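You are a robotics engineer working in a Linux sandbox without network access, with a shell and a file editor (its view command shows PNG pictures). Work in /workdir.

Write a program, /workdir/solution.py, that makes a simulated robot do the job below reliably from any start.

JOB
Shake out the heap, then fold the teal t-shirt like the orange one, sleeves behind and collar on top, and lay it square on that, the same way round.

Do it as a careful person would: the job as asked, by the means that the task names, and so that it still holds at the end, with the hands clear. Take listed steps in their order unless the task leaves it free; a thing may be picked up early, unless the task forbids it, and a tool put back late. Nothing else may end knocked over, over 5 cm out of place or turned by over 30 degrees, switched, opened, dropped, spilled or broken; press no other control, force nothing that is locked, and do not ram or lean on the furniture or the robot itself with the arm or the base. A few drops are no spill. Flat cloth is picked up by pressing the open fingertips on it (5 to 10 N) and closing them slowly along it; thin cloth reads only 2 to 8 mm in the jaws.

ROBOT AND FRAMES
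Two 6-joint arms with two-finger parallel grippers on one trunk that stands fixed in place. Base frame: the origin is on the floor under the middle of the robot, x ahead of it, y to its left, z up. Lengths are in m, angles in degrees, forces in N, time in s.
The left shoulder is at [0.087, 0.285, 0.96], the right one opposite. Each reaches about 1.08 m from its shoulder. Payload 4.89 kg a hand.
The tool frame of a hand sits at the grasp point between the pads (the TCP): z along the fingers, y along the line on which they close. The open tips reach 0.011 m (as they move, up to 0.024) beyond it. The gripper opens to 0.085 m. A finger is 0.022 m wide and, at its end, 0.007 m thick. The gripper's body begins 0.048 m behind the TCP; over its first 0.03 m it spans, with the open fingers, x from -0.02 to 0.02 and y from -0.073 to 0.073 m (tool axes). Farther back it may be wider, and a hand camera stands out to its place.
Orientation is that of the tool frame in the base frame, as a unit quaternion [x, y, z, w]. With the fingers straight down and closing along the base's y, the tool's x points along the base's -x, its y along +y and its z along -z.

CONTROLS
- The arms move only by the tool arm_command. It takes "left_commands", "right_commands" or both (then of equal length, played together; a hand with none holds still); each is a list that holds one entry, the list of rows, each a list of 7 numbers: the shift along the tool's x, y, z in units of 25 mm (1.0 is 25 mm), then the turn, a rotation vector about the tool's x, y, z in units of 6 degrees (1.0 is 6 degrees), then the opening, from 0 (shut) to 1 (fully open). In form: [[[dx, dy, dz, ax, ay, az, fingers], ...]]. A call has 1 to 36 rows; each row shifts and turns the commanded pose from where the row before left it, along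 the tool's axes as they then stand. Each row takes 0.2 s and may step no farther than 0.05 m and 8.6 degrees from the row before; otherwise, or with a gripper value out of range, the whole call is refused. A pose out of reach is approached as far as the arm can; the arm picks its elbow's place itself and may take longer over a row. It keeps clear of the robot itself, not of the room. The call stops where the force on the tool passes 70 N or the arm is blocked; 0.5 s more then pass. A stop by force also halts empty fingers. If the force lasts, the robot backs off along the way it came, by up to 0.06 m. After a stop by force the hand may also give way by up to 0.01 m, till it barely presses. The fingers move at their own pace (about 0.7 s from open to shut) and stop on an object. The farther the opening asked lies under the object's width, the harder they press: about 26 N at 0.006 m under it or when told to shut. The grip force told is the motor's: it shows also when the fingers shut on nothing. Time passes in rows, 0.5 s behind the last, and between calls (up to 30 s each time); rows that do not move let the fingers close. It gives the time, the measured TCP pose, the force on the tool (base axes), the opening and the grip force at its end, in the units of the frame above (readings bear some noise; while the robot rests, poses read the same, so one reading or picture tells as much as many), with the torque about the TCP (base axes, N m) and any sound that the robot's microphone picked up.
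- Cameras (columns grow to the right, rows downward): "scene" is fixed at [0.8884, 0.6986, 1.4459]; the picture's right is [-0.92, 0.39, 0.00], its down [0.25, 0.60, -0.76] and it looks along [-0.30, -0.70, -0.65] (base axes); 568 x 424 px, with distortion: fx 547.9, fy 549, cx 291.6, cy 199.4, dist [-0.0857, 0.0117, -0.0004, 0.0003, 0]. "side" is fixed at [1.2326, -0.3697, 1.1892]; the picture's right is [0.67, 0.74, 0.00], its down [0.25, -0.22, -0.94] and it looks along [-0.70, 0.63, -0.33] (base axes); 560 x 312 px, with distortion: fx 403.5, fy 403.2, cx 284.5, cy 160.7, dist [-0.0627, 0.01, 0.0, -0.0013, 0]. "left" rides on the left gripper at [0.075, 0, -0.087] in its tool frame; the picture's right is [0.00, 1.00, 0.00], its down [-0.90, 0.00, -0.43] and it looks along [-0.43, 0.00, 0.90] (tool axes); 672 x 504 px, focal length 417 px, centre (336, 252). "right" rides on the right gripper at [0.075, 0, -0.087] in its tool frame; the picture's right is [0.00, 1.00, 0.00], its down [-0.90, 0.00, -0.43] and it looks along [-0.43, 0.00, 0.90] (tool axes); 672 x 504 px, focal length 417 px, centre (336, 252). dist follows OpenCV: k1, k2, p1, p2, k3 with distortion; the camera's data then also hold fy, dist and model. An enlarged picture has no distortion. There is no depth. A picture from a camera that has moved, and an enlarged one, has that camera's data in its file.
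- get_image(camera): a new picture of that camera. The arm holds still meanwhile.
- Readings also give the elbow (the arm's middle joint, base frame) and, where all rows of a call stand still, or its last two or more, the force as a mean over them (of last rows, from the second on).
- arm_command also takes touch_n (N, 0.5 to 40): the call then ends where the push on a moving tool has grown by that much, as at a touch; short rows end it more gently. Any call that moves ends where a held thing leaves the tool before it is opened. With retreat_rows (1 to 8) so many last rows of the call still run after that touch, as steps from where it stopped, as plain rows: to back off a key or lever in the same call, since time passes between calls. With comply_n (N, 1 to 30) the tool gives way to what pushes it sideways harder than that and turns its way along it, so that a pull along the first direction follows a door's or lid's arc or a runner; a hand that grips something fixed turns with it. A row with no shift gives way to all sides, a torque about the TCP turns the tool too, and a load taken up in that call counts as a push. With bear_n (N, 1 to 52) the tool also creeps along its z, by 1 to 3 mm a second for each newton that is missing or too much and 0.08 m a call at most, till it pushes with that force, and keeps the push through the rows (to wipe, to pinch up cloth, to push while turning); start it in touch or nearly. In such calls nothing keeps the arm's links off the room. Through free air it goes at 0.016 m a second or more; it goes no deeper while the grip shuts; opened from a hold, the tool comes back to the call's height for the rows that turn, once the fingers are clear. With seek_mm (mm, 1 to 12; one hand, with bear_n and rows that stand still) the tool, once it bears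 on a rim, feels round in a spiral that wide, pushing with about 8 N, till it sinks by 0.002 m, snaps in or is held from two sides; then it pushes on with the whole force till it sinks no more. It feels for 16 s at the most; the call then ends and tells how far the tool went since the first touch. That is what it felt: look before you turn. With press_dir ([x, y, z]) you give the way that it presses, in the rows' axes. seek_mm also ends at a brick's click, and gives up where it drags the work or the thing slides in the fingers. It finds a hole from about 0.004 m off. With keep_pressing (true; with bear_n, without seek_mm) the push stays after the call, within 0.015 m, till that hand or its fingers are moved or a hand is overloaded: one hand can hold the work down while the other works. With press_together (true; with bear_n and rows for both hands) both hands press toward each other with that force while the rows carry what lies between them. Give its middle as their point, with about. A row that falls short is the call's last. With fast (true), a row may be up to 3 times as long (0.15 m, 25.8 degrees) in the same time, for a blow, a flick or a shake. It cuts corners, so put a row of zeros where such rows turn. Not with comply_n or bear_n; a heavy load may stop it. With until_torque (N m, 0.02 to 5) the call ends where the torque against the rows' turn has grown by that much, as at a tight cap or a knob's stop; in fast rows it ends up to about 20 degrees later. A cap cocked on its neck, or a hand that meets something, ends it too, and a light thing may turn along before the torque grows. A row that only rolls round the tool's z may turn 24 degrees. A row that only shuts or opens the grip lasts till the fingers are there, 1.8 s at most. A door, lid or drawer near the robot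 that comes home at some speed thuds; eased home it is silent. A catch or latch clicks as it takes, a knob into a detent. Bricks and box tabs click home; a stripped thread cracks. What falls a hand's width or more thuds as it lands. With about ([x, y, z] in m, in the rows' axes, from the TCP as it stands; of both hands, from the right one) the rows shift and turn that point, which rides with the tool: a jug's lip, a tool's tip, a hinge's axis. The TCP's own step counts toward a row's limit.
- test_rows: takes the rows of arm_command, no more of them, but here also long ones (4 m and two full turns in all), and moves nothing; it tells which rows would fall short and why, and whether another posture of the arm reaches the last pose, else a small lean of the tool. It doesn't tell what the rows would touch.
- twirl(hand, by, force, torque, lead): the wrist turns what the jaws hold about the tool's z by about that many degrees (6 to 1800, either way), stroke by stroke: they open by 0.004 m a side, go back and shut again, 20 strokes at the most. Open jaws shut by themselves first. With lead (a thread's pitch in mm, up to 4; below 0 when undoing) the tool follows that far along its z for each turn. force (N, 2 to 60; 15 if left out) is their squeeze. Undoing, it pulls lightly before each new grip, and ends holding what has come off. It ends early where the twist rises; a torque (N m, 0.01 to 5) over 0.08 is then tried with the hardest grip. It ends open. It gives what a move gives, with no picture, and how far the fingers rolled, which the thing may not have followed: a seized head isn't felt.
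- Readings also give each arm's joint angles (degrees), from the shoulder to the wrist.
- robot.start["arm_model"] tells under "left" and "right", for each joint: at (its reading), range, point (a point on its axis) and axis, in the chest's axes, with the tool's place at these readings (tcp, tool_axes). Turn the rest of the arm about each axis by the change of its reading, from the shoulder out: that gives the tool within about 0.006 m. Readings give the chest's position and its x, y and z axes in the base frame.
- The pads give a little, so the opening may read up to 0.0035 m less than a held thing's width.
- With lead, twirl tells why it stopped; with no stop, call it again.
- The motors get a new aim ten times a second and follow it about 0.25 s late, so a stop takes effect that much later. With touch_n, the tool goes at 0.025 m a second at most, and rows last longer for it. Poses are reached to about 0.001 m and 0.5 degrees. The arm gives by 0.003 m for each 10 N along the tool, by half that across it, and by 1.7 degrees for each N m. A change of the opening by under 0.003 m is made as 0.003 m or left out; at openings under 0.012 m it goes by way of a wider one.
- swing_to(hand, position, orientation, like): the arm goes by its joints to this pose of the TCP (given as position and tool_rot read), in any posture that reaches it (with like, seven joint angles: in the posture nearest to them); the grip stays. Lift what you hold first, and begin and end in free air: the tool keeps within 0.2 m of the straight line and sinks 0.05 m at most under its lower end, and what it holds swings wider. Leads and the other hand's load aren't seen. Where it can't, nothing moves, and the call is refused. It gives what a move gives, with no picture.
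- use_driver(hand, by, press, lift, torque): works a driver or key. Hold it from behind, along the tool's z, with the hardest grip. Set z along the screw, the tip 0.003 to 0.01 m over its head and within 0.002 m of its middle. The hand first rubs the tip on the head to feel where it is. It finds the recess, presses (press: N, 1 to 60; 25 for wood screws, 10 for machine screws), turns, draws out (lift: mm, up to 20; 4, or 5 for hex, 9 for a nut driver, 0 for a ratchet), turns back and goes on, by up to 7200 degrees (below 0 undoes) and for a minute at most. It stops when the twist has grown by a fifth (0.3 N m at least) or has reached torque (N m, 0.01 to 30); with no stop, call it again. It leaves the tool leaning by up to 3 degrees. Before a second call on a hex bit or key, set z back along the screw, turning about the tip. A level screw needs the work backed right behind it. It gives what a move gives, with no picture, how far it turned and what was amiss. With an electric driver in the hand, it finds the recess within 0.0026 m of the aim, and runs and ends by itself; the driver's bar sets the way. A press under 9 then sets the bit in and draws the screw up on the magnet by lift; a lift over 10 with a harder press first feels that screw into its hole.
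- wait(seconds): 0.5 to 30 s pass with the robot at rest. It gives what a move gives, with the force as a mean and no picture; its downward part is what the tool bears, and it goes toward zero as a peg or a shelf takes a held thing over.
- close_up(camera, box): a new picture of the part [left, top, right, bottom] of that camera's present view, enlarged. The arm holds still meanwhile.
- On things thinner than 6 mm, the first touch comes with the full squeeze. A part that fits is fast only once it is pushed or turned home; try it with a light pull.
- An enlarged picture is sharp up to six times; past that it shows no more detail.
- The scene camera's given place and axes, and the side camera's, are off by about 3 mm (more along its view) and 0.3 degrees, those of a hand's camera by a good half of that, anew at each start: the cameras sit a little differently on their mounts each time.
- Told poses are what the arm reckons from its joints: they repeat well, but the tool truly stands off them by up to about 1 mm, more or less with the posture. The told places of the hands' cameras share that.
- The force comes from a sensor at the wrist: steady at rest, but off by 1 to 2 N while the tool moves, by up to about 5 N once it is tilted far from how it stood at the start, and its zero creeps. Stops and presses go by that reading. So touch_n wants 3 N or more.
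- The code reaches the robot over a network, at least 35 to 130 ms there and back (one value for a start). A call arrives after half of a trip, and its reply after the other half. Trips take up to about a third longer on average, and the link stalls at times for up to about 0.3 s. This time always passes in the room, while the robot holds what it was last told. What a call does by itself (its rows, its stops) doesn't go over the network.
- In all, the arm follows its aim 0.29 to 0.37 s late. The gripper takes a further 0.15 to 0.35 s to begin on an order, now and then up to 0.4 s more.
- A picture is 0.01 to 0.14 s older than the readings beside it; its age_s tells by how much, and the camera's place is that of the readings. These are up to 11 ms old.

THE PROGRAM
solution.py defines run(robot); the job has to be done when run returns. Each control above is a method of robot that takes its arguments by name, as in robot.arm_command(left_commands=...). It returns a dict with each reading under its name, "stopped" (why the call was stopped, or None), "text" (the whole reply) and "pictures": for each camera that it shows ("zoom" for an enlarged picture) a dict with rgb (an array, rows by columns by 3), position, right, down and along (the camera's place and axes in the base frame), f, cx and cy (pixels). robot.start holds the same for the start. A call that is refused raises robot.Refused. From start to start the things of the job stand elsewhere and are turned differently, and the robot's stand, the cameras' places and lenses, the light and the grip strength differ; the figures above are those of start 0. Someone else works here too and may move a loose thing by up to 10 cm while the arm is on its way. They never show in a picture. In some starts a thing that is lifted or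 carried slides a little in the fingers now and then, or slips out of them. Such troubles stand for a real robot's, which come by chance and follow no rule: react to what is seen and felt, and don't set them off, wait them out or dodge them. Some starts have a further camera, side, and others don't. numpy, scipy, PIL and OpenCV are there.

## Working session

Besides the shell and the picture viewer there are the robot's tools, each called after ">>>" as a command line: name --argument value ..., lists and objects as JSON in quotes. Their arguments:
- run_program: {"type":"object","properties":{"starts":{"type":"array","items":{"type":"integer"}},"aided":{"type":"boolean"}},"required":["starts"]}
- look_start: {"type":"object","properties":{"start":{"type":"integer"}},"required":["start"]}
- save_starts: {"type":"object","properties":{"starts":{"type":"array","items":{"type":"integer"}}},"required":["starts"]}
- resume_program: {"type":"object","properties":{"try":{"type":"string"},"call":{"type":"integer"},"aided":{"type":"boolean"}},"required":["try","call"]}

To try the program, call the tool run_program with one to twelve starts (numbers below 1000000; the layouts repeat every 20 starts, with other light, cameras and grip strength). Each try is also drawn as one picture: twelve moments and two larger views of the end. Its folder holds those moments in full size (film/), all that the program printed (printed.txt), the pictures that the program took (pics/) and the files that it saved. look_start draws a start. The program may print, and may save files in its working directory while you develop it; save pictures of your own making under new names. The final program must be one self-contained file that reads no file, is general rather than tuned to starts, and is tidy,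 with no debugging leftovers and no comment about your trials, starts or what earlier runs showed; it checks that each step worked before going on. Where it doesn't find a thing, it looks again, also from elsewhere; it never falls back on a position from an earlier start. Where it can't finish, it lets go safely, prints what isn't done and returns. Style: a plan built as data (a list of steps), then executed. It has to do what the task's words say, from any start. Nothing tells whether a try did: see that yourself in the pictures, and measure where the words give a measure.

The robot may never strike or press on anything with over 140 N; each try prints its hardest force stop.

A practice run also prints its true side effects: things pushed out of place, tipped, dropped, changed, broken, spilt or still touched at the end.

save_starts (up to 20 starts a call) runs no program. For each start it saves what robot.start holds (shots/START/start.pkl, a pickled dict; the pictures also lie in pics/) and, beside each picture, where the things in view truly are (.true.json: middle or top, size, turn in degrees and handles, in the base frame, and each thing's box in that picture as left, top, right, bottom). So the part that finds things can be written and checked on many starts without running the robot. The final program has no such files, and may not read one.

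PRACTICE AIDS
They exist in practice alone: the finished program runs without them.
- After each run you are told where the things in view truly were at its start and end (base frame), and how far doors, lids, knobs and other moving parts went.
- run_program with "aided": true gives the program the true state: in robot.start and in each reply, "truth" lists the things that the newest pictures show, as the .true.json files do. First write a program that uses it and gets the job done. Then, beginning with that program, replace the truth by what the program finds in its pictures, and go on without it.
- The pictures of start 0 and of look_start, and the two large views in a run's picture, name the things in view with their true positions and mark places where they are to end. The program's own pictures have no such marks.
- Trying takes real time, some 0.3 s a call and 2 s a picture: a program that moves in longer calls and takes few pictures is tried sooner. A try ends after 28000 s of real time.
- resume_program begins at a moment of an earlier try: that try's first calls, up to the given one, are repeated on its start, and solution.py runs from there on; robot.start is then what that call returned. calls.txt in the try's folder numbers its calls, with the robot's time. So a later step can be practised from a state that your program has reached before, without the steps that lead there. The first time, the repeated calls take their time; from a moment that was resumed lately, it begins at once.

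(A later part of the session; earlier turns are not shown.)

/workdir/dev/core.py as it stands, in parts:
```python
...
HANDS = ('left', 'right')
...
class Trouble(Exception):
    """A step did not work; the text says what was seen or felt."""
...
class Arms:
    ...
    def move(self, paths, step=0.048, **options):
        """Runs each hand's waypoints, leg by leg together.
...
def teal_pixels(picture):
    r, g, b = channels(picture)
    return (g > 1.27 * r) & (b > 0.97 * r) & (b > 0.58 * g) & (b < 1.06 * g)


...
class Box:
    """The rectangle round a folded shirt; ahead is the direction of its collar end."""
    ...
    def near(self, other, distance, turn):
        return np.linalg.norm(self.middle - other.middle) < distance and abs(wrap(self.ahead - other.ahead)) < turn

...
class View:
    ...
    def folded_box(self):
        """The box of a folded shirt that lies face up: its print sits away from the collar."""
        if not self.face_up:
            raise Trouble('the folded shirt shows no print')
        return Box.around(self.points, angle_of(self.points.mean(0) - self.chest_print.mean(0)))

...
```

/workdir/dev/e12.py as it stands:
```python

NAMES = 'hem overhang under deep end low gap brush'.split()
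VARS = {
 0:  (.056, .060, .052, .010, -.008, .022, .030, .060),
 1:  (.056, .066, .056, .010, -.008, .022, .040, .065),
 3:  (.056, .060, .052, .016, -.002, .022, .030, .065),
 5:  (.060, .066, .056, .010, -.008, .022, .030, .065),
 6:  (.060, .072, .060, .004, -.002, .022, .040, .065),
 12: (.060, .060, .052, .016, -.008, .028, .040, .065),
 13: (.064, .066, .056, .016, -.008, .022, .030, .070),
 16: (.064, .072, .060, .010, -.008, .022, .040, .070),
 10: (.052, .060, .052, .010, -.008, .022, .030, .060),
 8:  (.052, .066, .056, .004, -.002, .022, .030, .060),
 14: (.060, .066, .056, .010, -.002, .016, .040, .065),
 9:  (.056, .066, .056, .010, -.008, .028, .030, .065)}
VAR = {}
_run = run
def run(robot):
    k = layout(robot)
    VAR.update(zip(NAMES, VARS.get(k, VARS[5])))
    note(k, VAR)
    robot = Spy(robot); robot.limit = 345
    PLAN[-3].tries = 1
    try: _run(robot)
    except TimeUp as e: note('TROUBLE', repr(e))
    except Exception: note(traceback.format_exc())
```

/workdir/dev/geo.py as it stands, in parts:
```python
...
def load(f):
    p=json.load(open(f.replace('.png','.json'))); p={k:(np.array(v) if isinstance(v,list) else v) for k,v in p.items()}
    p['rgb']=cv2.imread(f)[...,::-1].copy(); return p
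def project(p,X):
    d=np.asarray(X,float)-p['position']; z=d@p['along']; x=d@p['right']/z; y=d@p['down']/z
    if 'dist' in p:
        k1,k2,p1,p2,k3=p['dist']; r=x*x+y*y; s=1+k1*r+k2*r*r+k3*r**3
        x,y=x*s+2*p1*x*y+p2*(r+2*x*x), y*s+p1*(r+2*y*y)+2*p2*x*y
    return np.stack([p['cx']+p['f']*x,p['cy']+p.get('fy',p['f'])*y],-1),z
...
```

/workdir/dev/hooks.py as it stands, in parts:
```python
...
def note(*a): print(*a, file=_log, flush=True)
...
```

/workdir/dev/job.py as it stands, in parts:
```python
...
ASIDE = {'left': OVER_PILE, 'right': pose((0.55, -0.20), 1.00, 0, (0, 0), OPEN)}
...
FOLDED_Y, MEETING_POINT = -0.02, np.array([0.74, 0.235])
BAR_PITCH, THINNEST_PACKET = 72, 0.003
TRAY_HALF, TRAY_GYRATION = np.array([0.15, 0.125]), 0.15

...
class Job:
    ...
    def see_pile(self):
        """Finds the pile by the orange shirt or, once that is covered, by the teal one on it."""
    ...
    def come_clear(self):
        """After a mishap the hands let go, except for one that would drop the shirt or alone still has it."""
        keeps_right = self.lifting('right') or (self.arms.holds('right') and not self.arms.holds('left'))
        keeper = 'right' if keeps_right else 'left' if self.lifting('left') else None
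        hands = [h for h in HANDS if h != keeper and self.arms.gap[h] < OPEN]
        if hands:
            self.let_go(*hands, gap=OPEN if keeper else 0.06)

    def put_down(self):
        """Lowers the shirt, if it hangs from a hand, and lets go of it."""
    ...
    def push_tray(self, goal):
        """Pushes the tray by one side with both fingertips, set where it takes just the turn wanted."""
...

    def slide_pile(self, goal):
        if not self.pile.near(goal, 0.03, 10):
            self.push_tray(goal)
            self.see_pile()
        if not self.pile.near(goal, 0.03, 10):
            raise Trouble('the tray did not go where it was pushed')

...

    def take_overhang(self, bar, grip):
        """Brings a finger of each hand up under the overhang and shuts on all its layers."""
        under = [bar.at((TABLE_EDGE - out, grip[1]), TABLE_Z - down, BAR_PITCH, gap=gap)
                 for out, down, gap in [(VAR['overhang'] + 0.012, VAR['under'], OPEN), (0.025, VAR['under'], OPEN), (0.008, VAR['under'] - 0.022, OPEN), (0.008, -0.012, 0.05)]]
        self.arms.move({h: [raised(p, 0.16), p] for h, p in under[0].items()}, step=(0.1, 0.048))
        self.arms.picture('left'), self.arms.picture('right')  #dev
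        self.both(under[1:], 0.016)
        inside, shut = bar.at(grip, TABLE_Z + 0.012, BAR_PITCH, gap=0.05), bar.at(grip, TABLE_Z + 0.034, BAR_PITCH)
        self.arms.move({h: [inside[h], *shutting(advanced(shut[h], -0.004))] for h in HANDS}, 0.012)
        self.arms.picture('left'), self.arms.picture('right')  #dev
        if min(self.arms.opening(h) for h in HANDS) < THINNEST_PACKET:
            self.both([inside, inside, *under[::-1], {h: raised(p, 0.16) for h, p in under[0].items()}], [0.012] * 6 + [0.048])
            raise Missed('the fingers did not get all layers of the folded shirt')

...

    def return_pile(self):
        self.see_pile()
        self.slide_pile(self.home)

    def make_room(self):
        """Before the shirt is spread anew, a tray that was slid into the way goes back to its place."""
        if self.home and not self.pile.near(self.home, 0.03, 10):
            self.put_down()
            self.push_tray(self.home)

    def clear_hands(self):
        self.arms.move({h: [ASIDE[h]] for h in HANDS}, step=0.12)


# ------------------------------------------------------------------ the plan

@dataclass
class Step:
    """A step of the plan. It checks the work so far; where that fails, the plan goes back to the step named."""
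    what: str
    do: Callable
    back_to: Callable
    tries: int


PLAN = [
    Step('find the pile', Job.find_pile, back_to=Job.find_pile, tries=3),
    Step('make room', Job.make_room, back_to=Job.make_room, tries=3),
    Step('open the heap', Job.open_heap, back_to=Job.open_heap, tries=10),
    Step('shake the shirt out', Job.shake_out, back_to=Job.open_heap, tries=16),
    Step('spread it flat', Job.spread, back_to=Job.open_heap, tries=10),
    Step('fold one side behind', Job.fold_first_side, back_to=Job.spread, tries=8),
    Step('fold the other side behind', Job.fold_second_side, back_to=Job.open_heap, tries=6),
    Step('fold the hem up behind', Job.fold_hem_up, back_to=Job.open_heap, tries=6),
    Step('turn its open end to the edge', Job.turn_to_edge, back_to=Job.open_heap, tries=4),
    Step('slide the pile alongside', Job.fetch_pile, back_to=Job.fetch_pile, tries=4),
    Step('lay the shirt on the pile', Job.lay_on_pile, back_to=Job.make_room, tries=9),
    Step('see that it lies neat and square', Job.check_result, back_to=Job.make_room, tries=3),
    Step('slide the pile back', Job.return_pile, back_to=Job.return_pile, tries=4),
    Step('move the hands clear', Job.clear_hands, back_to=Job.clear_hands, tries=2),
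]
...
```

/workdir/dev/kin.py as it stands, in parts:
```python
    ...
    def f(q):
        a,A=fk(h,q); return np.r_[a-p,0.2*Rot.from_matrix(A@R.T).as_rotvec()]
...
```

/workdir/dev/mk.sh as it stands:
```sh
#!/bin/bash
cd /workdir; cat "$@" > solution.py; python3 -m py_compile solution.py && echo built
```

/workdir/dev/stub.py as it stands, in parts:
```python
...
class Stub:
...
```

```bash
cd /workdir && python3 - <<'E'
def sub(s,a,b):
    assert s.count(a)==1,(s.count(a),a); return s.replace(a,b)
j=open('dev/job.py').read()
a=j.index("    def return_pile")
j=j[:a]+'''    def return_pile(self):
        """Slides the tray back to its place, if it is out; a shirt that is still held rides along on it."""
        self.put_down()
        if self.home and not self.pile.near(self.home, *TRAY_TOLERANCE):
            self.push_tray(self.home)
            if self.cover:
                self.check_pile_at(self.home)

    def clear_hands(self):
        self.arms.move({h: [ASIDE[h]] for h in HANDS}, step=0.12)


# ------------------------------------------------------------------ the plan

@dataclass
class Step:
    """Each step checks the work so far. Where that fails, the plan goes back, till the step's tries are used up."""
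    what: str
    do: Callable
    back_to: str
    tries: int
    even_on_giving_up: bool = False


PLAN = [
    Step('find the pile', Job.find_pile, 'find the pile', 3),
    Step('make room', Job.return_pile, 'make room', 3),
    Step('open the heap', Job.open_heap, 'open the heap', 10),
    Step('shake the shirt out', Job.shake_out, 'open the heap', 16),
    Step('spread it flat', Job.spread, 'open the heap', 10),
    Step('fold one side behind', Job.fold_first_side, 'spread it flat', 8),
    Step('fold the other side behind', Job.fold_second_side, 'open the heap', 6),
    Step('fold the hem up behind', Job.fold_hem_up, 'open the heap', 6),
    Step('turn its open end to the edge', Job.turn_to_edge, 'open the heap', 4),
    Step('slide the pile alongside', Job.fetch_pile, 'slide the pile alongside', 4),
    Step('lay the shirt on the pile', Job.lay_on_pile, 'make room', 9),
    Step('see that it lies neat and square', Job.check_result, 'make room', 3),
    Step('leave the pile in its place', Job.return_pile, 'leave the pile in its place', 4, even_on_giving_up=True),
    Step('move the hands clear', Job.clear_hands, 'move the hands clear', 2, even_on_giving_up=True),
]
REGRASPS = 2


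def run(robot):
    job, names = Job(robot), [step.what for step in PLAN]
    failures, undone = Counter(), []
    index = misses = 0
    while index < len(PLAN):
        step = PLAN[index]
        if failures[step.what] >= step.tries or (undone and not step.even_on_giving_up):
            undone.append(step.what)
            index += 1
            continue
        try:
            step.do(job)
            index, misses = index + 1, 0
        except (Trouble, robot.Refused) as trouble:
            print(f'Could not {step.what}: {trouble}')
            note('TROUBLE', repr(trouble))  #dev
            with suppress(Trouble, robot.Refused):
                job.come_clear()
            failures[step.what] += 1
            if isinstance(trouble, Missed) and misses < REGRASPS:
                misses += 1
            elif failures[step.what] < step.tries:
                index, misses = names.index(step.back_to), 0
    print('Not done: ' + '; '.join(undone) if undone else 'Done: the teal shirt lies folded on the orange one.')
'''
a,b=j.index("    def slide_pile"),j.index("    def take_overhang")
j=j[:a]+'''    def check_pile_at(self, goal):
        self.see_pile()
        if not self.pile.near(goal, *TRAY_TOLERANCE):
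            raise Trouble('the tray did not go where it was pushed')

    def fetch_pile(self):
        """The pile stands out of the right hand's reach, so its tray is slid beside the folded shirt."""
        self.see_pile()
        self.home = self.home or self.pile
        goal = Box(MEETING_POINT, np.clip(self.pile.ahead, -6, 0))
        self.push_tray(goal)
        self.check_pile_at(goal)

'''+j[b:]
j=sub(j,"TRAY_HALF, TRAY_GYRATION = np.array([0.15, 0.125]), 0.15","TRAY_HALF, TRAY_GYRATION, TRAY_TOLERANCE = np.array([0.15, 0.125]), 0.15, (0.03, 10)")
open('dev/job.py','w').write(j)
E
cat > mine/t12.py <<'E'
import sys,os,glob; sys.path.insert(0,'/workdir/dev'); os.makedirs('/tmp/t',exist_ok=True); os.chdir('/tmp/t')
import stub,geo,numpy as np,cv2,traceback
G={}; exec(open('/workdir/solution.py').read(),G); G['_log']=sys.stdout
k=int(sys.argv[1])
L=lambda r,s,c: geo.load(glob.glob(f'/workdir/runs/{r}_start{s}/c{c:03d}*left.png')[0])
import itertools
tips=itertools.cycle([[.76,.05,1.2]]*2+[[.72,.18,1.0]]*2+[[.76,.05,.97]]*2)
G['lowest_tip']=lambda p,h: np.array(next(tips)) if h[1]<.1 and 0 else np.array([h[0],h[1],1.0 if h[1]>.1 else 1.2])
def synth(things,src):
    p=dict(src); im=np.zeros_like(p['rgb'])+np.array([171,150,114],'u1')
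    for (x,y,a,l,w,z,col) in things:
        c,s=np.cos(np.radians(a)),np.sin(np.radians(a))
        def fill(P,col):
            P=np.array(P)@np.array([[c,s],[-s,c]])+[x,y]; cv2.fillPoly(im,[np.round(geo.project(p,np.c_[P,np.full(len(P),z)])[0]).astype(np.int32)],col)
        fill([[-l/2,-w/2],[l/2,-w/2],[l/2,w/2],[-l/2,w/2]],col); m=l/2-.15; fill([[m-.03,-.03],[m+.03,-.03],[m+.03,.03],[m-.03,.03]],(250,250,240))
    p['rgb']=im; return p
TEAL,OR=(40,120,105),(200,110,40)
pf=glob.glob(f'/workdir/runs/01[1-9]_start{k}/c002*look_left.png') or glob.glob(f'/workdir/runs/011_start2/c002*left.png')
pile=geo.load(sorted(pf)[-1]); ov=L('010',14,67)
opening=[L('011',2,4),L('011',2,25),L('011',2,35),L('011',2,45)]
if '-h' in sys.argv: opening=[L('018',19,c) for c in (4,25,34,42,51)]
seq=itertools.cycle([*opening,L('011',9,53),L('011',9,60),L('011',9,66)])
state={'bad':int('-b' in sys.argv)+2*int('-B' in sys.argv)}
def pics(c,s):
    st=[f.name for f in traceback.extract_stack()]
    J=state['job']; src=ov if s.r['left_position'][1]<.3 else pile
    if 'look' not in st: return pile
    if 'see_pile' in st and not J.home: return pile
    if 'check_result' in st and state['bad']: state['bad']-=1; return synth([(*J.pile.middle,J.pile.ahead,.20,.22,.799,TEAL)],src)
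    if 'check_result' in st or J.cover: return synth([(*J.pile.middle,J.pile.ahead,.238,.22,.799,TEAL)],src)
    if 'see_pile' in st: return synth([(*J.pile.middle,J.pile.ahead,.232,.205,.78,OR)],src)
    if 'lay_on_pile' in st or ('turn_to_edge' in st and state.get('t')): state['t']=0; return synth([(.642,-.02,180,.23,.21,.752,TEAL)],ov)
    if 'turn_to_edge' in st: state['t']=1
    return next(seq)
_i=G['Job'].__init__
def init(s,r): _i(s,r); state['job']=s
G['Job'].__init__=init
S=stub.Stub(pics,k); _a=S.arm_command
def a(**kw):
    o=_a(**kw)
    if '-q' in sys.argv: print('     q',S.q['left'].round(),S.q['right'].round())
    return o
S.arm_command=a
if '-b' in sys.argv or '-B' in sys.argv:
    G['VAR'].update(zip(G['NAMES'],G['VARS'][5])); G['_run'](G['Spy'](S))
else: G['run'](S)
E
sed -i 's/^    PLAN\[-3\].tries = 1/    PLAN[-3].tries = 1; PLAN[-4].back_to = PLAN[-4].what; PLAN[-4].tries = 3/' dev/e12.py
dev/mk.sh dev/core.py dev/job.py dev/hooks.py dev/e12.py; time python3 mine/t12.py 16 | cut -c1-170 | grep -v PIC
```

```text
built
16 {'hem': 0.064, 'overhang': 0.072, 'under': 0.06, 'deep': 0.01, 'end': -0.008, 'low': 0.022, 'gap': 0.04, 'brush': 0.07}
1 1.2/0 see_pile.look | L 655,560,1315 o85.0 F0,0,0 | R 550,-200,1000 o85.0 F0,0,0 
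    pile [0.789, 0.623, 21.297, 0.044] 660
3 2.6/0 pick_up.look | L 655,160,1315 o85.0 F0,0,0 | R 550,-200,1000 o85.0 F0,0,0 
5 4.4/0 open_heap.pick_up | L 604,321,1161 o85.0 F0,0,0 | R 760,216,965 o85.0 F0,0,0 
6 6.6/0 open_heap.pick_up | L 604,321,1161 o85.0 F0,0,0 | R 787,240,855 o3.0 F0,0,0 
7 9.2/1 open_heap.hang_from | L 604,321,1161 o85.0 F0,0,0 | R 760,50,1480 o3.0 F0,0,0 
9 10.4/1 open_heap.take_lowest | L 607,167,1241 o85.0 F0,0,0 | R 760,50,1480 o3.0 F0,0,0 
11 11.6/1 open_heap.take_lowest | L 574,100,1241 o85.0 F0,0,0 | R 760,50,1480 o3.0 F0,0,0 
13 14.2/1 open_heap.take_lowest | L 765,49,1199 o3.0 F0,0,0 | R 760,50,1480 o3.0 F0,0,0 
    length 0.28
14 17.2/1 open_heap.hand_over | L 750,239,1360 o3.0 F0,0,0 | R 667,-55,1360 o85.0 F0,0,0 
15 19.0/1 open_heap.hang_from | L 740,200,1480 o3.0 F0,0,0 | R 659,-102,1161 o85.0 F0,0,0 
17 20.2/1 open_heap.take_lowest | L 740,200,1480 o3.0 F0,0,0 | R 623,47,1041 o85.0 F0,0,0 
19 21.4/1 open_heap.take_lowest | L 740,200,1480 o3.0 F0,0,0 | R 573,104,1041 o85.0 F0,0,0 
21 24.0/1 open_heap.take_lowest | L 740,200,1480 o3.0 F0,0,0 | R 744,202,999 o3.0 F0,0,0 
    length 0.48
22 28.6/1 carry.both | L 885,373,790 o3.0 F0,0,0 | R 885,-93,790 o3.0 F0,0,0 
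23 30.6/2 open_heap.let_go | L 868,373,874 o50.0 F0,0,0 | R 885,-93,790 o3.0 F0,0,0 
24 32.2/2 see_sleeve.look | L 655,160,1315 o85.0 F0,0,0 | R 885,-93,790 o3.0 F0,0,0 
    fit ([0.712, 0.318], -44, -1) 0.8 area 0.107 print 0
26 34.6/2 pinch.come_down | L 641,110,767 o42.0 F0,0,0 | R 885,-93,790 o3.0 F0,0,0 
27 37.6/2 shake_out.pinch | L 643,108,767 o3.0 F0,0,0 | R 885,-93,790 o3.0 F0,0,0 
28 40.2/2 carry.both | L 820,315,1265 o3.0 F0,0,0 | R 820,-4,1222 o3.0 F0,0,0 
29 44.4/2 shake_and_lay.lift_line | L 820,315,1265 o3.0 F0,0,0 | R 820,-90,1222 o3.0 F0,0,0 
    span 0.319 0.405
30 46.8/2 carry.both | L 860,315,1265 o3.0 F0,0,0 | R 860,-82,1222 o3.0 F0,0,0 
31 51.6/3 carry.both | L 543,315,783 o3.0 F0,0,0 | R 585,-82,776 o3.0 F0,0,0 
32 53.6/3 draw_out.let_go | L 517,315,862 o30.0 F0,0,0 | R 559,-82,855 o30.0 F0,0,0 
   !! jump left 5 [0.655 0.16  1.315] [  1.  18. -41. -29.  -1.  17.]
33 55.4/3 see_sleeve.look | L 655,160,1315 o85.0 F0,0,0 | R 550,-200,1000 o85.0 F0,0,0 
    fit ([0.753, 0.337], -99, 1) 1.0 area 0.142 print 0
    flat 1.3 [0.435 0.021 0.057]
35 58.0/3 pinch.come_down | L 939,217,767 o42.0 F0,0,0 | R 744,-100,767 o42.0 F0,0,0 
36 61.0/3 pinch_side.pinch | L 938,214,767 o3.0 F0,0,0 | R 745,-97,767 o3.0 F0,0,0 
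37 63.4/3 carry.both | L 820,315,1265 o3.0 F0,0,0 | R 820,-40,1207 o3.0 F0,0,0 
38 66.0/3 shake_and_lay.lift_line | L 820,315,1265 o3.0 F0,0,0 | R 820,-90,1207 o3.0 F0,0,0 
    span 0.355 0.405
39 68.4/3 carry.both | L 860,315,1265 o3.0 F0,0,0 | R 860,-82,1207 o3.0 F0,0,0 
40 73.2/4 carry.both | L 528,315,786 o3.0 F0,0,0 | R 585,-82,776 o3.0 F0,0,0 
41 75.2/4 draw_out.let_go | L 502,315,865 o30.0 F0,0,0 | R 559,-82,855 o30.0 F0,0,0 
   !! jump left 5 [0.655 0.16  1.315] [  1.  18. -41. -29.  -1.  17.]
42 77.0/4 see_sleeve.look | L 655,160,1315 o85.0 F0,0,0 | R 550,-200,1000 o85.0 F0,0,0 
    fit ([0.725, 0.353], -95, 1) -0.2 area 0.154 print 813
    flat 0.5 [0.476 0.014 0.017]
    fit ([0.725, 0.353], -95, 1) -0.2 area 0.154 print 813
    flat 0.5 [0.476 0.014 0.017]
44 79.6/4 pinch.come_down | L 834,295,767 o42.0 F0,0,0 | R 789,-105,767 o42.0 F0,0,0 
45 82.6/4 pinch_side.pinch | L 834,292,767 o3.0 F0,0,0 | R 789,-102,767 o3.0 F0,0,0 
46 84.6/4 carry.both | L 820,343,1182 o3.0 F0,0,0 | R 820,-59,1168 o3.0 F0,0,0 
47 87.4/5 fold_first_side.lift_line | L 820,343,1182 o3.0 F0,0,0 | R 820,-112,1168 o3.0 F0,0,0 
    span 0.402 0.455
48 91.8/5 carry.both | L 606,343,778 o3.0 F0,0,0 | R 620,-104,776 o3.0 F0,0,0 
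49 93.8/5 draw_out.let_go | L 581,343,857 o30.0 F0,0,0 | R 594,-104,855 o30.0 F0,0,0 
50 95.6/5 see_sleeve.look | L 655,160,1315 o85.0 F0,0,0 | R 550,-200,1000 o85.0 F0,0,0 
    fit ([0.713, 0.373], -91, 1) 1.3 area 0.137 print 0
    flat 0.4 [0.48  0.004 0.007]
    folds [0.106 0.107 0.098] Lie(origin=array([0.71288959, 0.37286022]), turn=np.float64(-90.4508880226694), side=1)
52 98.4/5 pinch.come_down | L 947,243,768 o34.0 F0,0,0 | R 863,-93,768 o34.0 F0,0,0 
53 101.4/5 fold_second_side.pinch | L 945,241,768 o3.0 F0,0,0 | R 863,-89,768 o3.0 F0,0,0 
54 105.0/6 carry.both | L 718,246,791 o3.0 F0,0,0 | R 764,-92,789 o3.0 F0,0,0 
55 107.0/6 fold_over.let_go | L 688,246,865 o30.0 F0,0,0 | R 734,-92,863 o30.0 F0,0,0 
56 109.2/6 see_folded.look | L 655,160,1315 o85.0 F0,0,0 | R 550,-200,1000 o85.0 F0,0,0 
    box [0.708, 0.13, 89.0, 0.472, 0.198, 0.96]
   !! arms near 4 0.04 (5, 3) [ 0.78 -0.08  0.85] [ 0.64 -0.09  0.85]
   !! arms near 5 0.04 (5, 3) [ 0.78 -0.08  0.85] [ 0.64 -0.09  0.85]
   !! arms near 6 0.04 (5, 3) [ 0.78 -0.08  0.83] [ 0.64 -0.09  0.83]
   !! arms near 7 0.04 (5, 3) [ 0.78 -0.08  0.81] [ 0.64 -0.09  0.81]
   !! arms near 8 0.04 (5, 3) [ 0.78 -0.08  0.79] [ 0.64 -0.09  0.79]
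   !! arms near 9 0.04 (5, 3) [ 0.78 -0.08  0.77] [ 0.64 -0.09  0.77]
58 111.8/6 pinch.come_down | L 780,-82,771 o34.0 F0,0,0 | R 642,-88,774 o34.0 F0,0,0 
   !! arms near 0 0.04 (5, 3) [ 0.78 -0.08  0.77] [ 0.64 -0.09  0.77]
   !! arms near 1 0.04 (5, 3) [ 0.78 -0.08  0.77] [ 0.64 -0.09  0.77]
   !! arms near 2 0.04 (5, 3) [ 0.78 -0.08  0.77] [ 0.64 -0.09  0.77]
   !! arms near 3 0.04 (5, 3) [ 0.78 -0.08  0.77] [ 0.64 -0.09  0.77]
   !! arms near 4 0.04 (5, 3) [ 0.78 -0.08  0.77] [ 0.64 -0.09  0.77]
   !! arms near 5 0.04 (5, 3) [ 0.78 -0.08  0.77] [ 0.64 -0.09  0.77]
   !! arms near 6 0.04 (5, 3) [ 0.78 -0.08  0.77] [ 0.64 -0.09  0.77]
   !! arms near 7 0.04 (5, 3) [ 0.78 -0.08  0.77] [ 0.64 -0.09  0.77]
   !! arms near 8 0.04 (5, 3) [ 0.78 -0.08  0.77] [ 0.64 -0.09  0.77]
   !! arms near 9 0.04 (5, 3) [ 0.78 -0.08  0.77] [ 0.64 -0.09  0.77]
   !! arms near 10 0.04 (5, 3) [ 0.78 -0.08  0.77] [ 0.64 -0.09  0.77]
   !! arms near 11 0.04 (5, 3) [ 0.78 -0.08  0.77] [ 0.64 -0.09  0.77]
59 114.8/6 fold_hem_up.pinch | L 783,-82,771 o3.0 F0,0,0 | R 645,-88,774 o3.0 F0,0,0 
   !! arms near 0 0.04 (5, 3) [ 0.78 -0.07  0.8 ] [ 0.64 -0.08  0.8 ]
   !! arms near 1 0.041 (5, 3) [ 0.78 -0.07  0.82] [ 0.64 -0.07  0.82]
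   !! arms near 2 0.041 (5, 3) [ 0.78 -0.05  0.85] [ 0.64 -0.05  0.85]
   !! arms near 3 0.041 (5, 3) [ 0.78 -0.03  0.87] [ 0.64 -0.03  0.87]
   !! arms near 4 0.042 (5, 3) [0.78 0.01 0.88] [0.64 0.   0.88]
   !! arms near 5 0.042 (5, 3) [0.78 0.04 0.9 ] [0.64 0.03 0.9 ]
   !! arms near 6 0.042 (5, 3) [0.78 0.07 0.9 ] [0.64 0.07 0.9 ]
   !! arms near 7 0.043 (5, 3) [0.78 0.11 0.91] [0.64 0.11 0.91]
   !! arms near 8 0.043 (5, 3) [0.78 0.15 0.91] [0.64 0.15 0.9 ]
   !! arms near 9 0.044 (5, 3) [0.78 0.18 0.9 ] [0.64 0.18 0.9 ]
   !! arms near 10 0.044 (5, 3) [0.78 0.21 0.89] [0.64 0.21 0.89]
   !! arms near 11 0.044 (5, 3) [0.78 0.24 0.88] [0.64 0.25 0.87]
60 118.6/7 carry.both | L 781,301,788 o3.0 F0,0,0 | R 643,303,783 o3.0 F0,0,0 
61 120.6/7 fold_over.let_go | L 781,321,871 o30.0 F0,0,0 | R 620,303,864 o30.0 F0,0,0 
62 122.2/7 see_folded.look | L 655,160,1315 o85.0 F0,0,0 | R 550,-200,1000 o85.0 F0,0,0 
    box [0.707, 0.245, 92.0, 0.232, 0.199, 0.946]
64 125.4/7 turn_to_edge.come_down | L 774,247,767 o78.0 F0,0,0 | R 642,199,769 o78.0 F0,0,0 
65 132.6/7 run.turn_to_edge | L 624,47,767 o78.0 F0,0,0 | R 667,-87,769 o78.0 F0,0,0 
66 133.8/7 run.turn_to_edge | L 624,47,860 o85.0 F0,0,0 | R 667,-87,860 o85.0 F0,0,0 
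67 135.8/8 see_folded.look | L 655,160,1315 o85.0 F0,0,0 | R 550,-200,1000 o85.0 F0,0,0 
    box [0.643, -0.019, 180.0, 0.232, 0.212, 0.996]
69 137.2/8 see_pile.look | L 655,560,1315 o85.0 F0,0,0 | R 550,-200,1000 o85.0 F0,0,0 
    pile [0.789, 0.623, 21.297, 0.044] 660
71 138.8/8 fetch_pile.push_tray | L 787,801,914 o85.0 F0,0,0 | R 550,-200,1000 o85.0 F0,0,0 
72 140.6/8 push_tray.come_down | L 787,801,754 o85.0 F0,0,0 | R 550,-200,1000 o85.0 F0,0,0 
73 146.6/8 fetch_pile.push_tray | L 803,401,894 o85.0 F0,0,0 | R 550,-200,1000 o85.0 F0,0,0 
74 148.2/8 see_pile.look | L 655,160,1315 o85.0 F0,0,0 | R 550,-200,1000 o85.0 F0,0,0 
    pile [0.74, 0.235, -0.04, 0.048] 936
76 149.0/8 see_pile.look | L 655,160,1315 o85.0 F0,0,0 | R 550,-200,1000 o85.0 F0,0,0 
    pile [0.74, 0.235, -0.04, 0.048] 936
78 149.8/8 see_folded.look | L 655,160,1315 o85.0 F0,0,0 | R 550,-200,1000 o85.0 F0,0,0 
    box [0.643, -0.019, 180.0, 0.232, 0.212, 0.996]
    hang 0.169 0.08
80 152.8/9 lay_on_pile.take_overhang | L 499,63,724 o85.0 F0,0,0 | R 499,-101,724 o85.0 F0,0,0 
83 155.2/9 take_overhang.both | L 562,65,782 o50.0 F0,0,0 | R 562,-103,782 o50.0 F0,0,0 
84 157.4/9 lay_on_pile.take_overhang | L 569,66,781 o3.0 F0,0,0 | R 569,-104,781 o3.0 F0,0,0 
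87 160.2/9 carry.both | L 658,69,1017 o3.0 F0,0,0 | R 658,-107,1017 o3.0 F0,0,0 
89 163.0/9 carry.both | L 626,323,1010 o3.0 F0,0,0 | R 634,147,1010 o3.0 F0,0,0 
90 166.4/9 carry.both | L 787,323,830 o3.0 F0,0,0 | R 795,146,830 o3.0 F0,0,0 
92 168.4/10 lay_on_pile.let_go | L 857,323,880 o40.0 F0,0,0 | R 865,146,880 o40.0 F0,0,0 
93 170.2/10 check_result.look | L 655,160,1315 o85.0 F0,0,0 | R 550,-200,1000 o85.0 F0,0,0 
    result [0.001, 0.001, 0.0, 0.24, 0.222, 0.987, 942.0, 0.121] [[0.118, 0.109], [0.12, 0.111]]
95 171.8/10 return_pile.push_tray | L 722,69,914 o85.0 F0,0,0 | R 550,-200,1000 o85.0 F0,0,0 
96 173.6/10 push_tray.come_down | L 722,69,754 o85.0 F0,0,0 | R 550,-200,1000 o85.0 F0,0,0 
97 179.8/10 return_pile.push_tray | L 833,462,894 o85.0 F0,0,0 | R 550,-200,1000 o85.0 F0,0,0 
98 181.6/10 see_pile.look | L 655,560,1315 o85.0 F0,0,0 | R 550,-200,1000 o85.0 F0,0,0 
    pile [0.79, 0.623, 21.297, 0.053] 937
100 182.4/10 run.clear_hands | L 655,560,1315 o85.0 F0,0,0 | R 550,-200,1000 o85.0 F0,0,0 
Done: the teal shirt lies folded on the orange one.
real	0m10.856s
user	0m10.677s
sys	0m0.334s
```

```bash
cd /workdir && (python3 mine/t12.py 16 -B | cut -c1-150 | grep -E "Could|done|Done|!! (reach|jump|cam)|push_tray|Error|TROUBLE" ; python3 mine/t12.py 19 -h | cut -c1-150 | grep -E "Could|done|Done|!! (reach|jump|cam)|shoulders|Error|TROUBLE") ; cat > mine/col3.py <<'E'
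import sys,pickle,glob; sys.path.insert(0,'dev'); import cv2,geo,numpy as np
G={'note':lambda *a:None}; exec(open('dev/core.py').read(),G)
out=[]
for f in sorted(glob.glob('runs/01[1-8]_start*/c002*look_left.png')):
    p=geo.load(f); g=G['white_balance'](p['rgb']); p['rgb']=p['rgb']*g
    v=G['View'](p,G['orange_pixels'],.78)
    try: b=v.folded_box(); out.append((len(v.chest_print),v.area,b.length,b.width,*g))
    except Exception as e: print(f,e)
out=np.array(out); print(len(out),out.min(0).round(3),out.max(0).round(3))
ims=[]
for k in [914,969,908,919,937,904,911,905,924,955,953,915,906,902,964,932,9,2,921,970]:
    p=dict(pickle.load(open(f'shots/{k}/start.pkl','rb'))['pictures']['left']); p['rgb']=p['rgb']*G['white_balance'](p['rgb'])
    im=np.clip(p['rgb'],0,255).astype('u1')[...,::-1].copy()
    for m,c in ((G['teal_pixels'](p),(255,0,255)),(G['orange_pixels'](p),(255,0,0))): cv2.drawContours(im,cv2.findContours(m.astype('u1'),cv2.RETR_LIST,cv2.CHAIN_APPROX_NONE)[0],-1,c,2)
    ims.append(cv2.resize(im,(280,210),interpolation=cv2.INTER_AREA))
cv2.imwrite('mine/m.png',np.vstack([np.hstack(ims[i:i+5]) for i in range(0,len(ims),5)]))
E
python3 mine/col3.py
```

```text
   !! jump left 5 [0.655 0.16  1.315] [  1.  18. -41. -29.  -1.  17.]
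   !! jump left 5 [0.655 0.16  1.315] [  1.  18. -41. -29.  -1.  17.]
71 138.8/8 fetch_pile.push_tray | L 787,801,914 o85.0 F0,0,0 | R 550,-200,1000 o85.0 F0,0,0 
72 140.6/8 push_tray.come_down | L 787,801,754 o85.0 F0,0,0 | R 550,-200,1000 o85.0 F0,0,0 
73 146.6/8 fetch_pile.push_tray | L 803,401,894 o85.0 F0,0,0 | R 550,-200,1000 o85.0 F0,0,0 
Could not see that it lies neat and square: it is not of the size of the pile
TROUBLE Trouble('it is not of the size of the pile')
95 171.8/10 return_pile.push_tray | L 722,69,914 o85.0 F0,0,0 | R 550,-200,1000 o85.0 F0,0,0 
96 173.6/10 push_tray.come_down | L 722,69,754 o85.0 F0,0,0 | R 550,-200,1000 o85.0 F0,0,0 
97 179.8/10 return_pile.push_tray | L 833,462,894 o85.0 F0,0,0 | R 550,-200,1000 o85.0 F0,0,0 
   !! jump left 5 [0.655 0.16  1.315] [  1.  18. -41. -29.  -1.  17.]
   !! jump left 5 [0.655 0.16  1.315] [  1.  18. -41. -29.  -1.  17.]
166 317.8/18 fetch_pile.push_tray | L 789,802,914 o85.0 F0,0,0 | R 550,-200,1000 o85.0 F0,0,0 
167 319.6/18 push_tray.come_down | L 789,802,754 o85.0 F0,0,0 | R 550,-200,1000 o85.0 F0,0,0 
168 325.8/18 fetch_pile.push_tray | L 803,401,894 o85.0 F0,0,0 | R 550,-200,1000 o85.0 F0,0,0 
Could not see that it lies neat and square: it is not of the size of the pile
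TROUBLE Trouble('it is not of the size of the pile')
190 351.0/20 return_pile.push_tray | L 722,69,914 o85.0 F0,0,0 | R 550,-200,1000 o85.0 F0,0,0 
191 352.8/20 push_tray.come_down | L 722,69,754 o85.0 F0,0,0 | R 550,-200,1000 o85.0 F0,0,0 
192 359.0/20 return_pile.push_tray | L 833,462,894 o85.0 F0,0,0 | R 550,-200,1000 o85.0 F0,0,0 
   !! jump left 5 [0.655 0.16  1.315] [  1.  18. -41. -29.  -1.  17.]
   !! jump left 5 [0.655 0.16  1.315] [  1.  18. -41. -29.  -1.  17.]
261 497.0/28 fetch_pile.push_tray | L 789,802,914 o85.0 F0,0,0 | R 550,-200,1000 o85.0 F0,0,0 
262 498.8/28 push_tray.come_down | L 789,802,754 o85.0 F0,0,0 | R 550,-200,1000 o85.0 F0,0,0 
263 505.0/28 fetch_pile.push_tray | L 803,401,894 o85.0 F0,0,0 | R 550,-200,1000 o85.0 F0,0,0 
285 530.2/30 return_pile.push_tray | L 722,69,914 o85.0 F0,0,0 | R 550,-200,1000 o85.0 F0,0,0 
286 532.0/30 push_tray.come_down | L 722,69,754 o85.0 F0,0,0 | R 550,-200,1000 o85.0 F0,0,0 
287 538.2/30 return_pile.push_tray | L 833,462,894 o85.0 F0,0,0 | R 550,-200,1000 o85.0 F0,0,0 
Done: the teal shirt lies folded on the orange one.
   !! jump left 5 [0.655 0.16  1.315] [  1.  18. -41. -29.  -1.  17.]
36 61.4/3 shake_by_shoulders.pinch | L 879,272,768 o3.0 F0,0,0 | R 631,302,770 o3.0 F0,0,0 
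40 72.2/4 shake_by_shoulders.let_go | L 850,340,868 o30.0 F0,0,0 | R 577,340,861 o30.0 F0,0,0 
41 73.8/4 shake_by_shoulders.look | L 655,160,1315 o85.0 F0,0,0 | R 550,-200,1000 o85.0 F0,0,0 
42 shake_by_shoulders.look PIC left 
Done: the teal shirt lies folded on the orange one.
60 [5.58e+02 4.30e-02 2.26e-01 2.02e-01 9.60e-01 1.00e+00 9.35e-01] [8.930e+02 4.400e-02 2.300e-01 2.070e-01 1.098e+00 1.000e+00 1.083e+00]
```

View /workdir/mine/m.png

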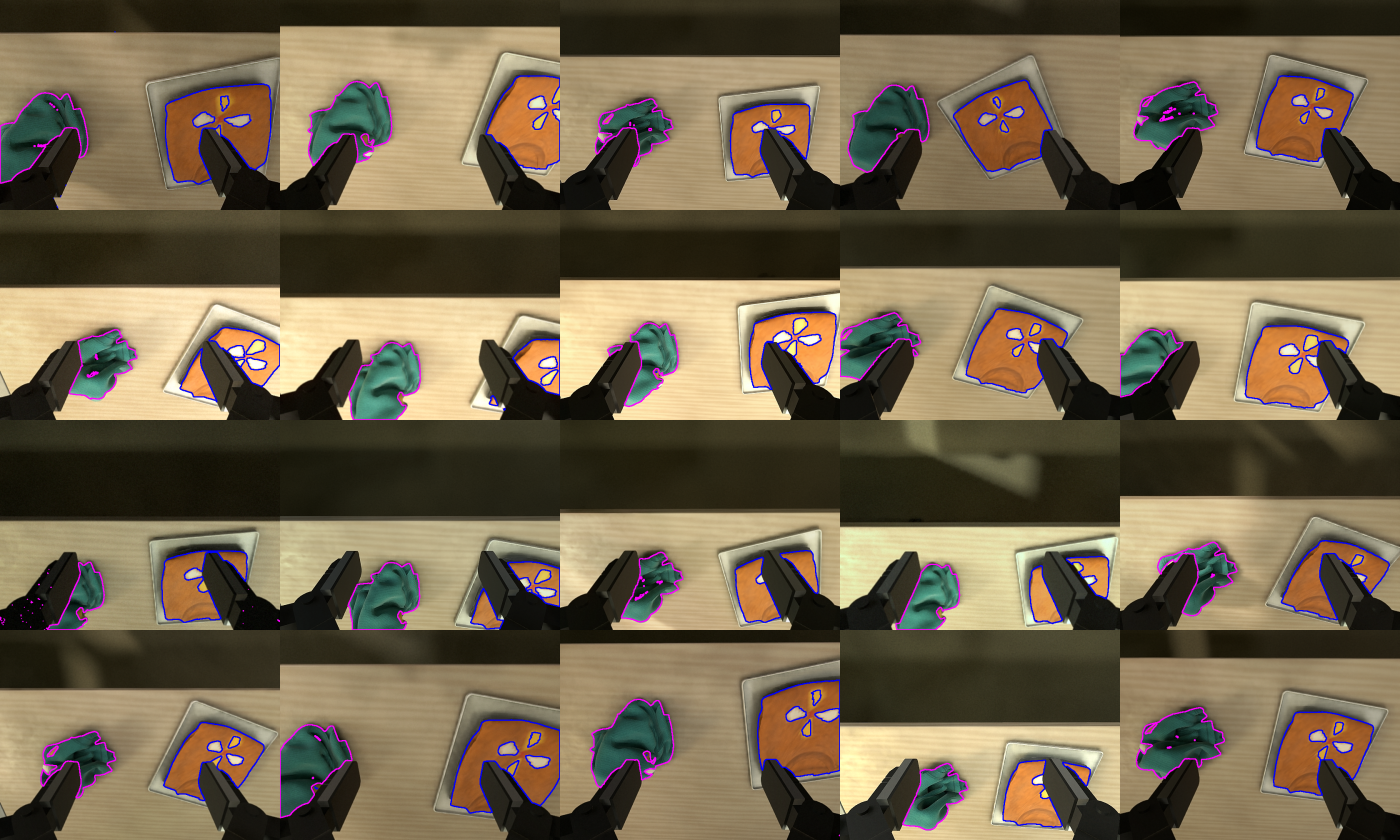

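```bash
cd /workdir && sed -i 's/(b > 0.58 \* g) & (b < 1.06 \* g)/(b > 0.58 * g) \& (b < 1.06 * g) \& (g > 9)/' dev/core.py && grep -n "g > 9" dev/core.py && dev/mk.sh dev/core.py dev/job.py dev/hooks.py dev/e12.py && python3 mine/t12.py 0 | tail -1
```

```text
194:    return (g > 1.27 * r) & (b > 0.97 * r) & (b > 0.58 * g) & (b < 1.06 * g) & (g > 9)
built
Done: the teal shirt lies folded on the orange one.
```

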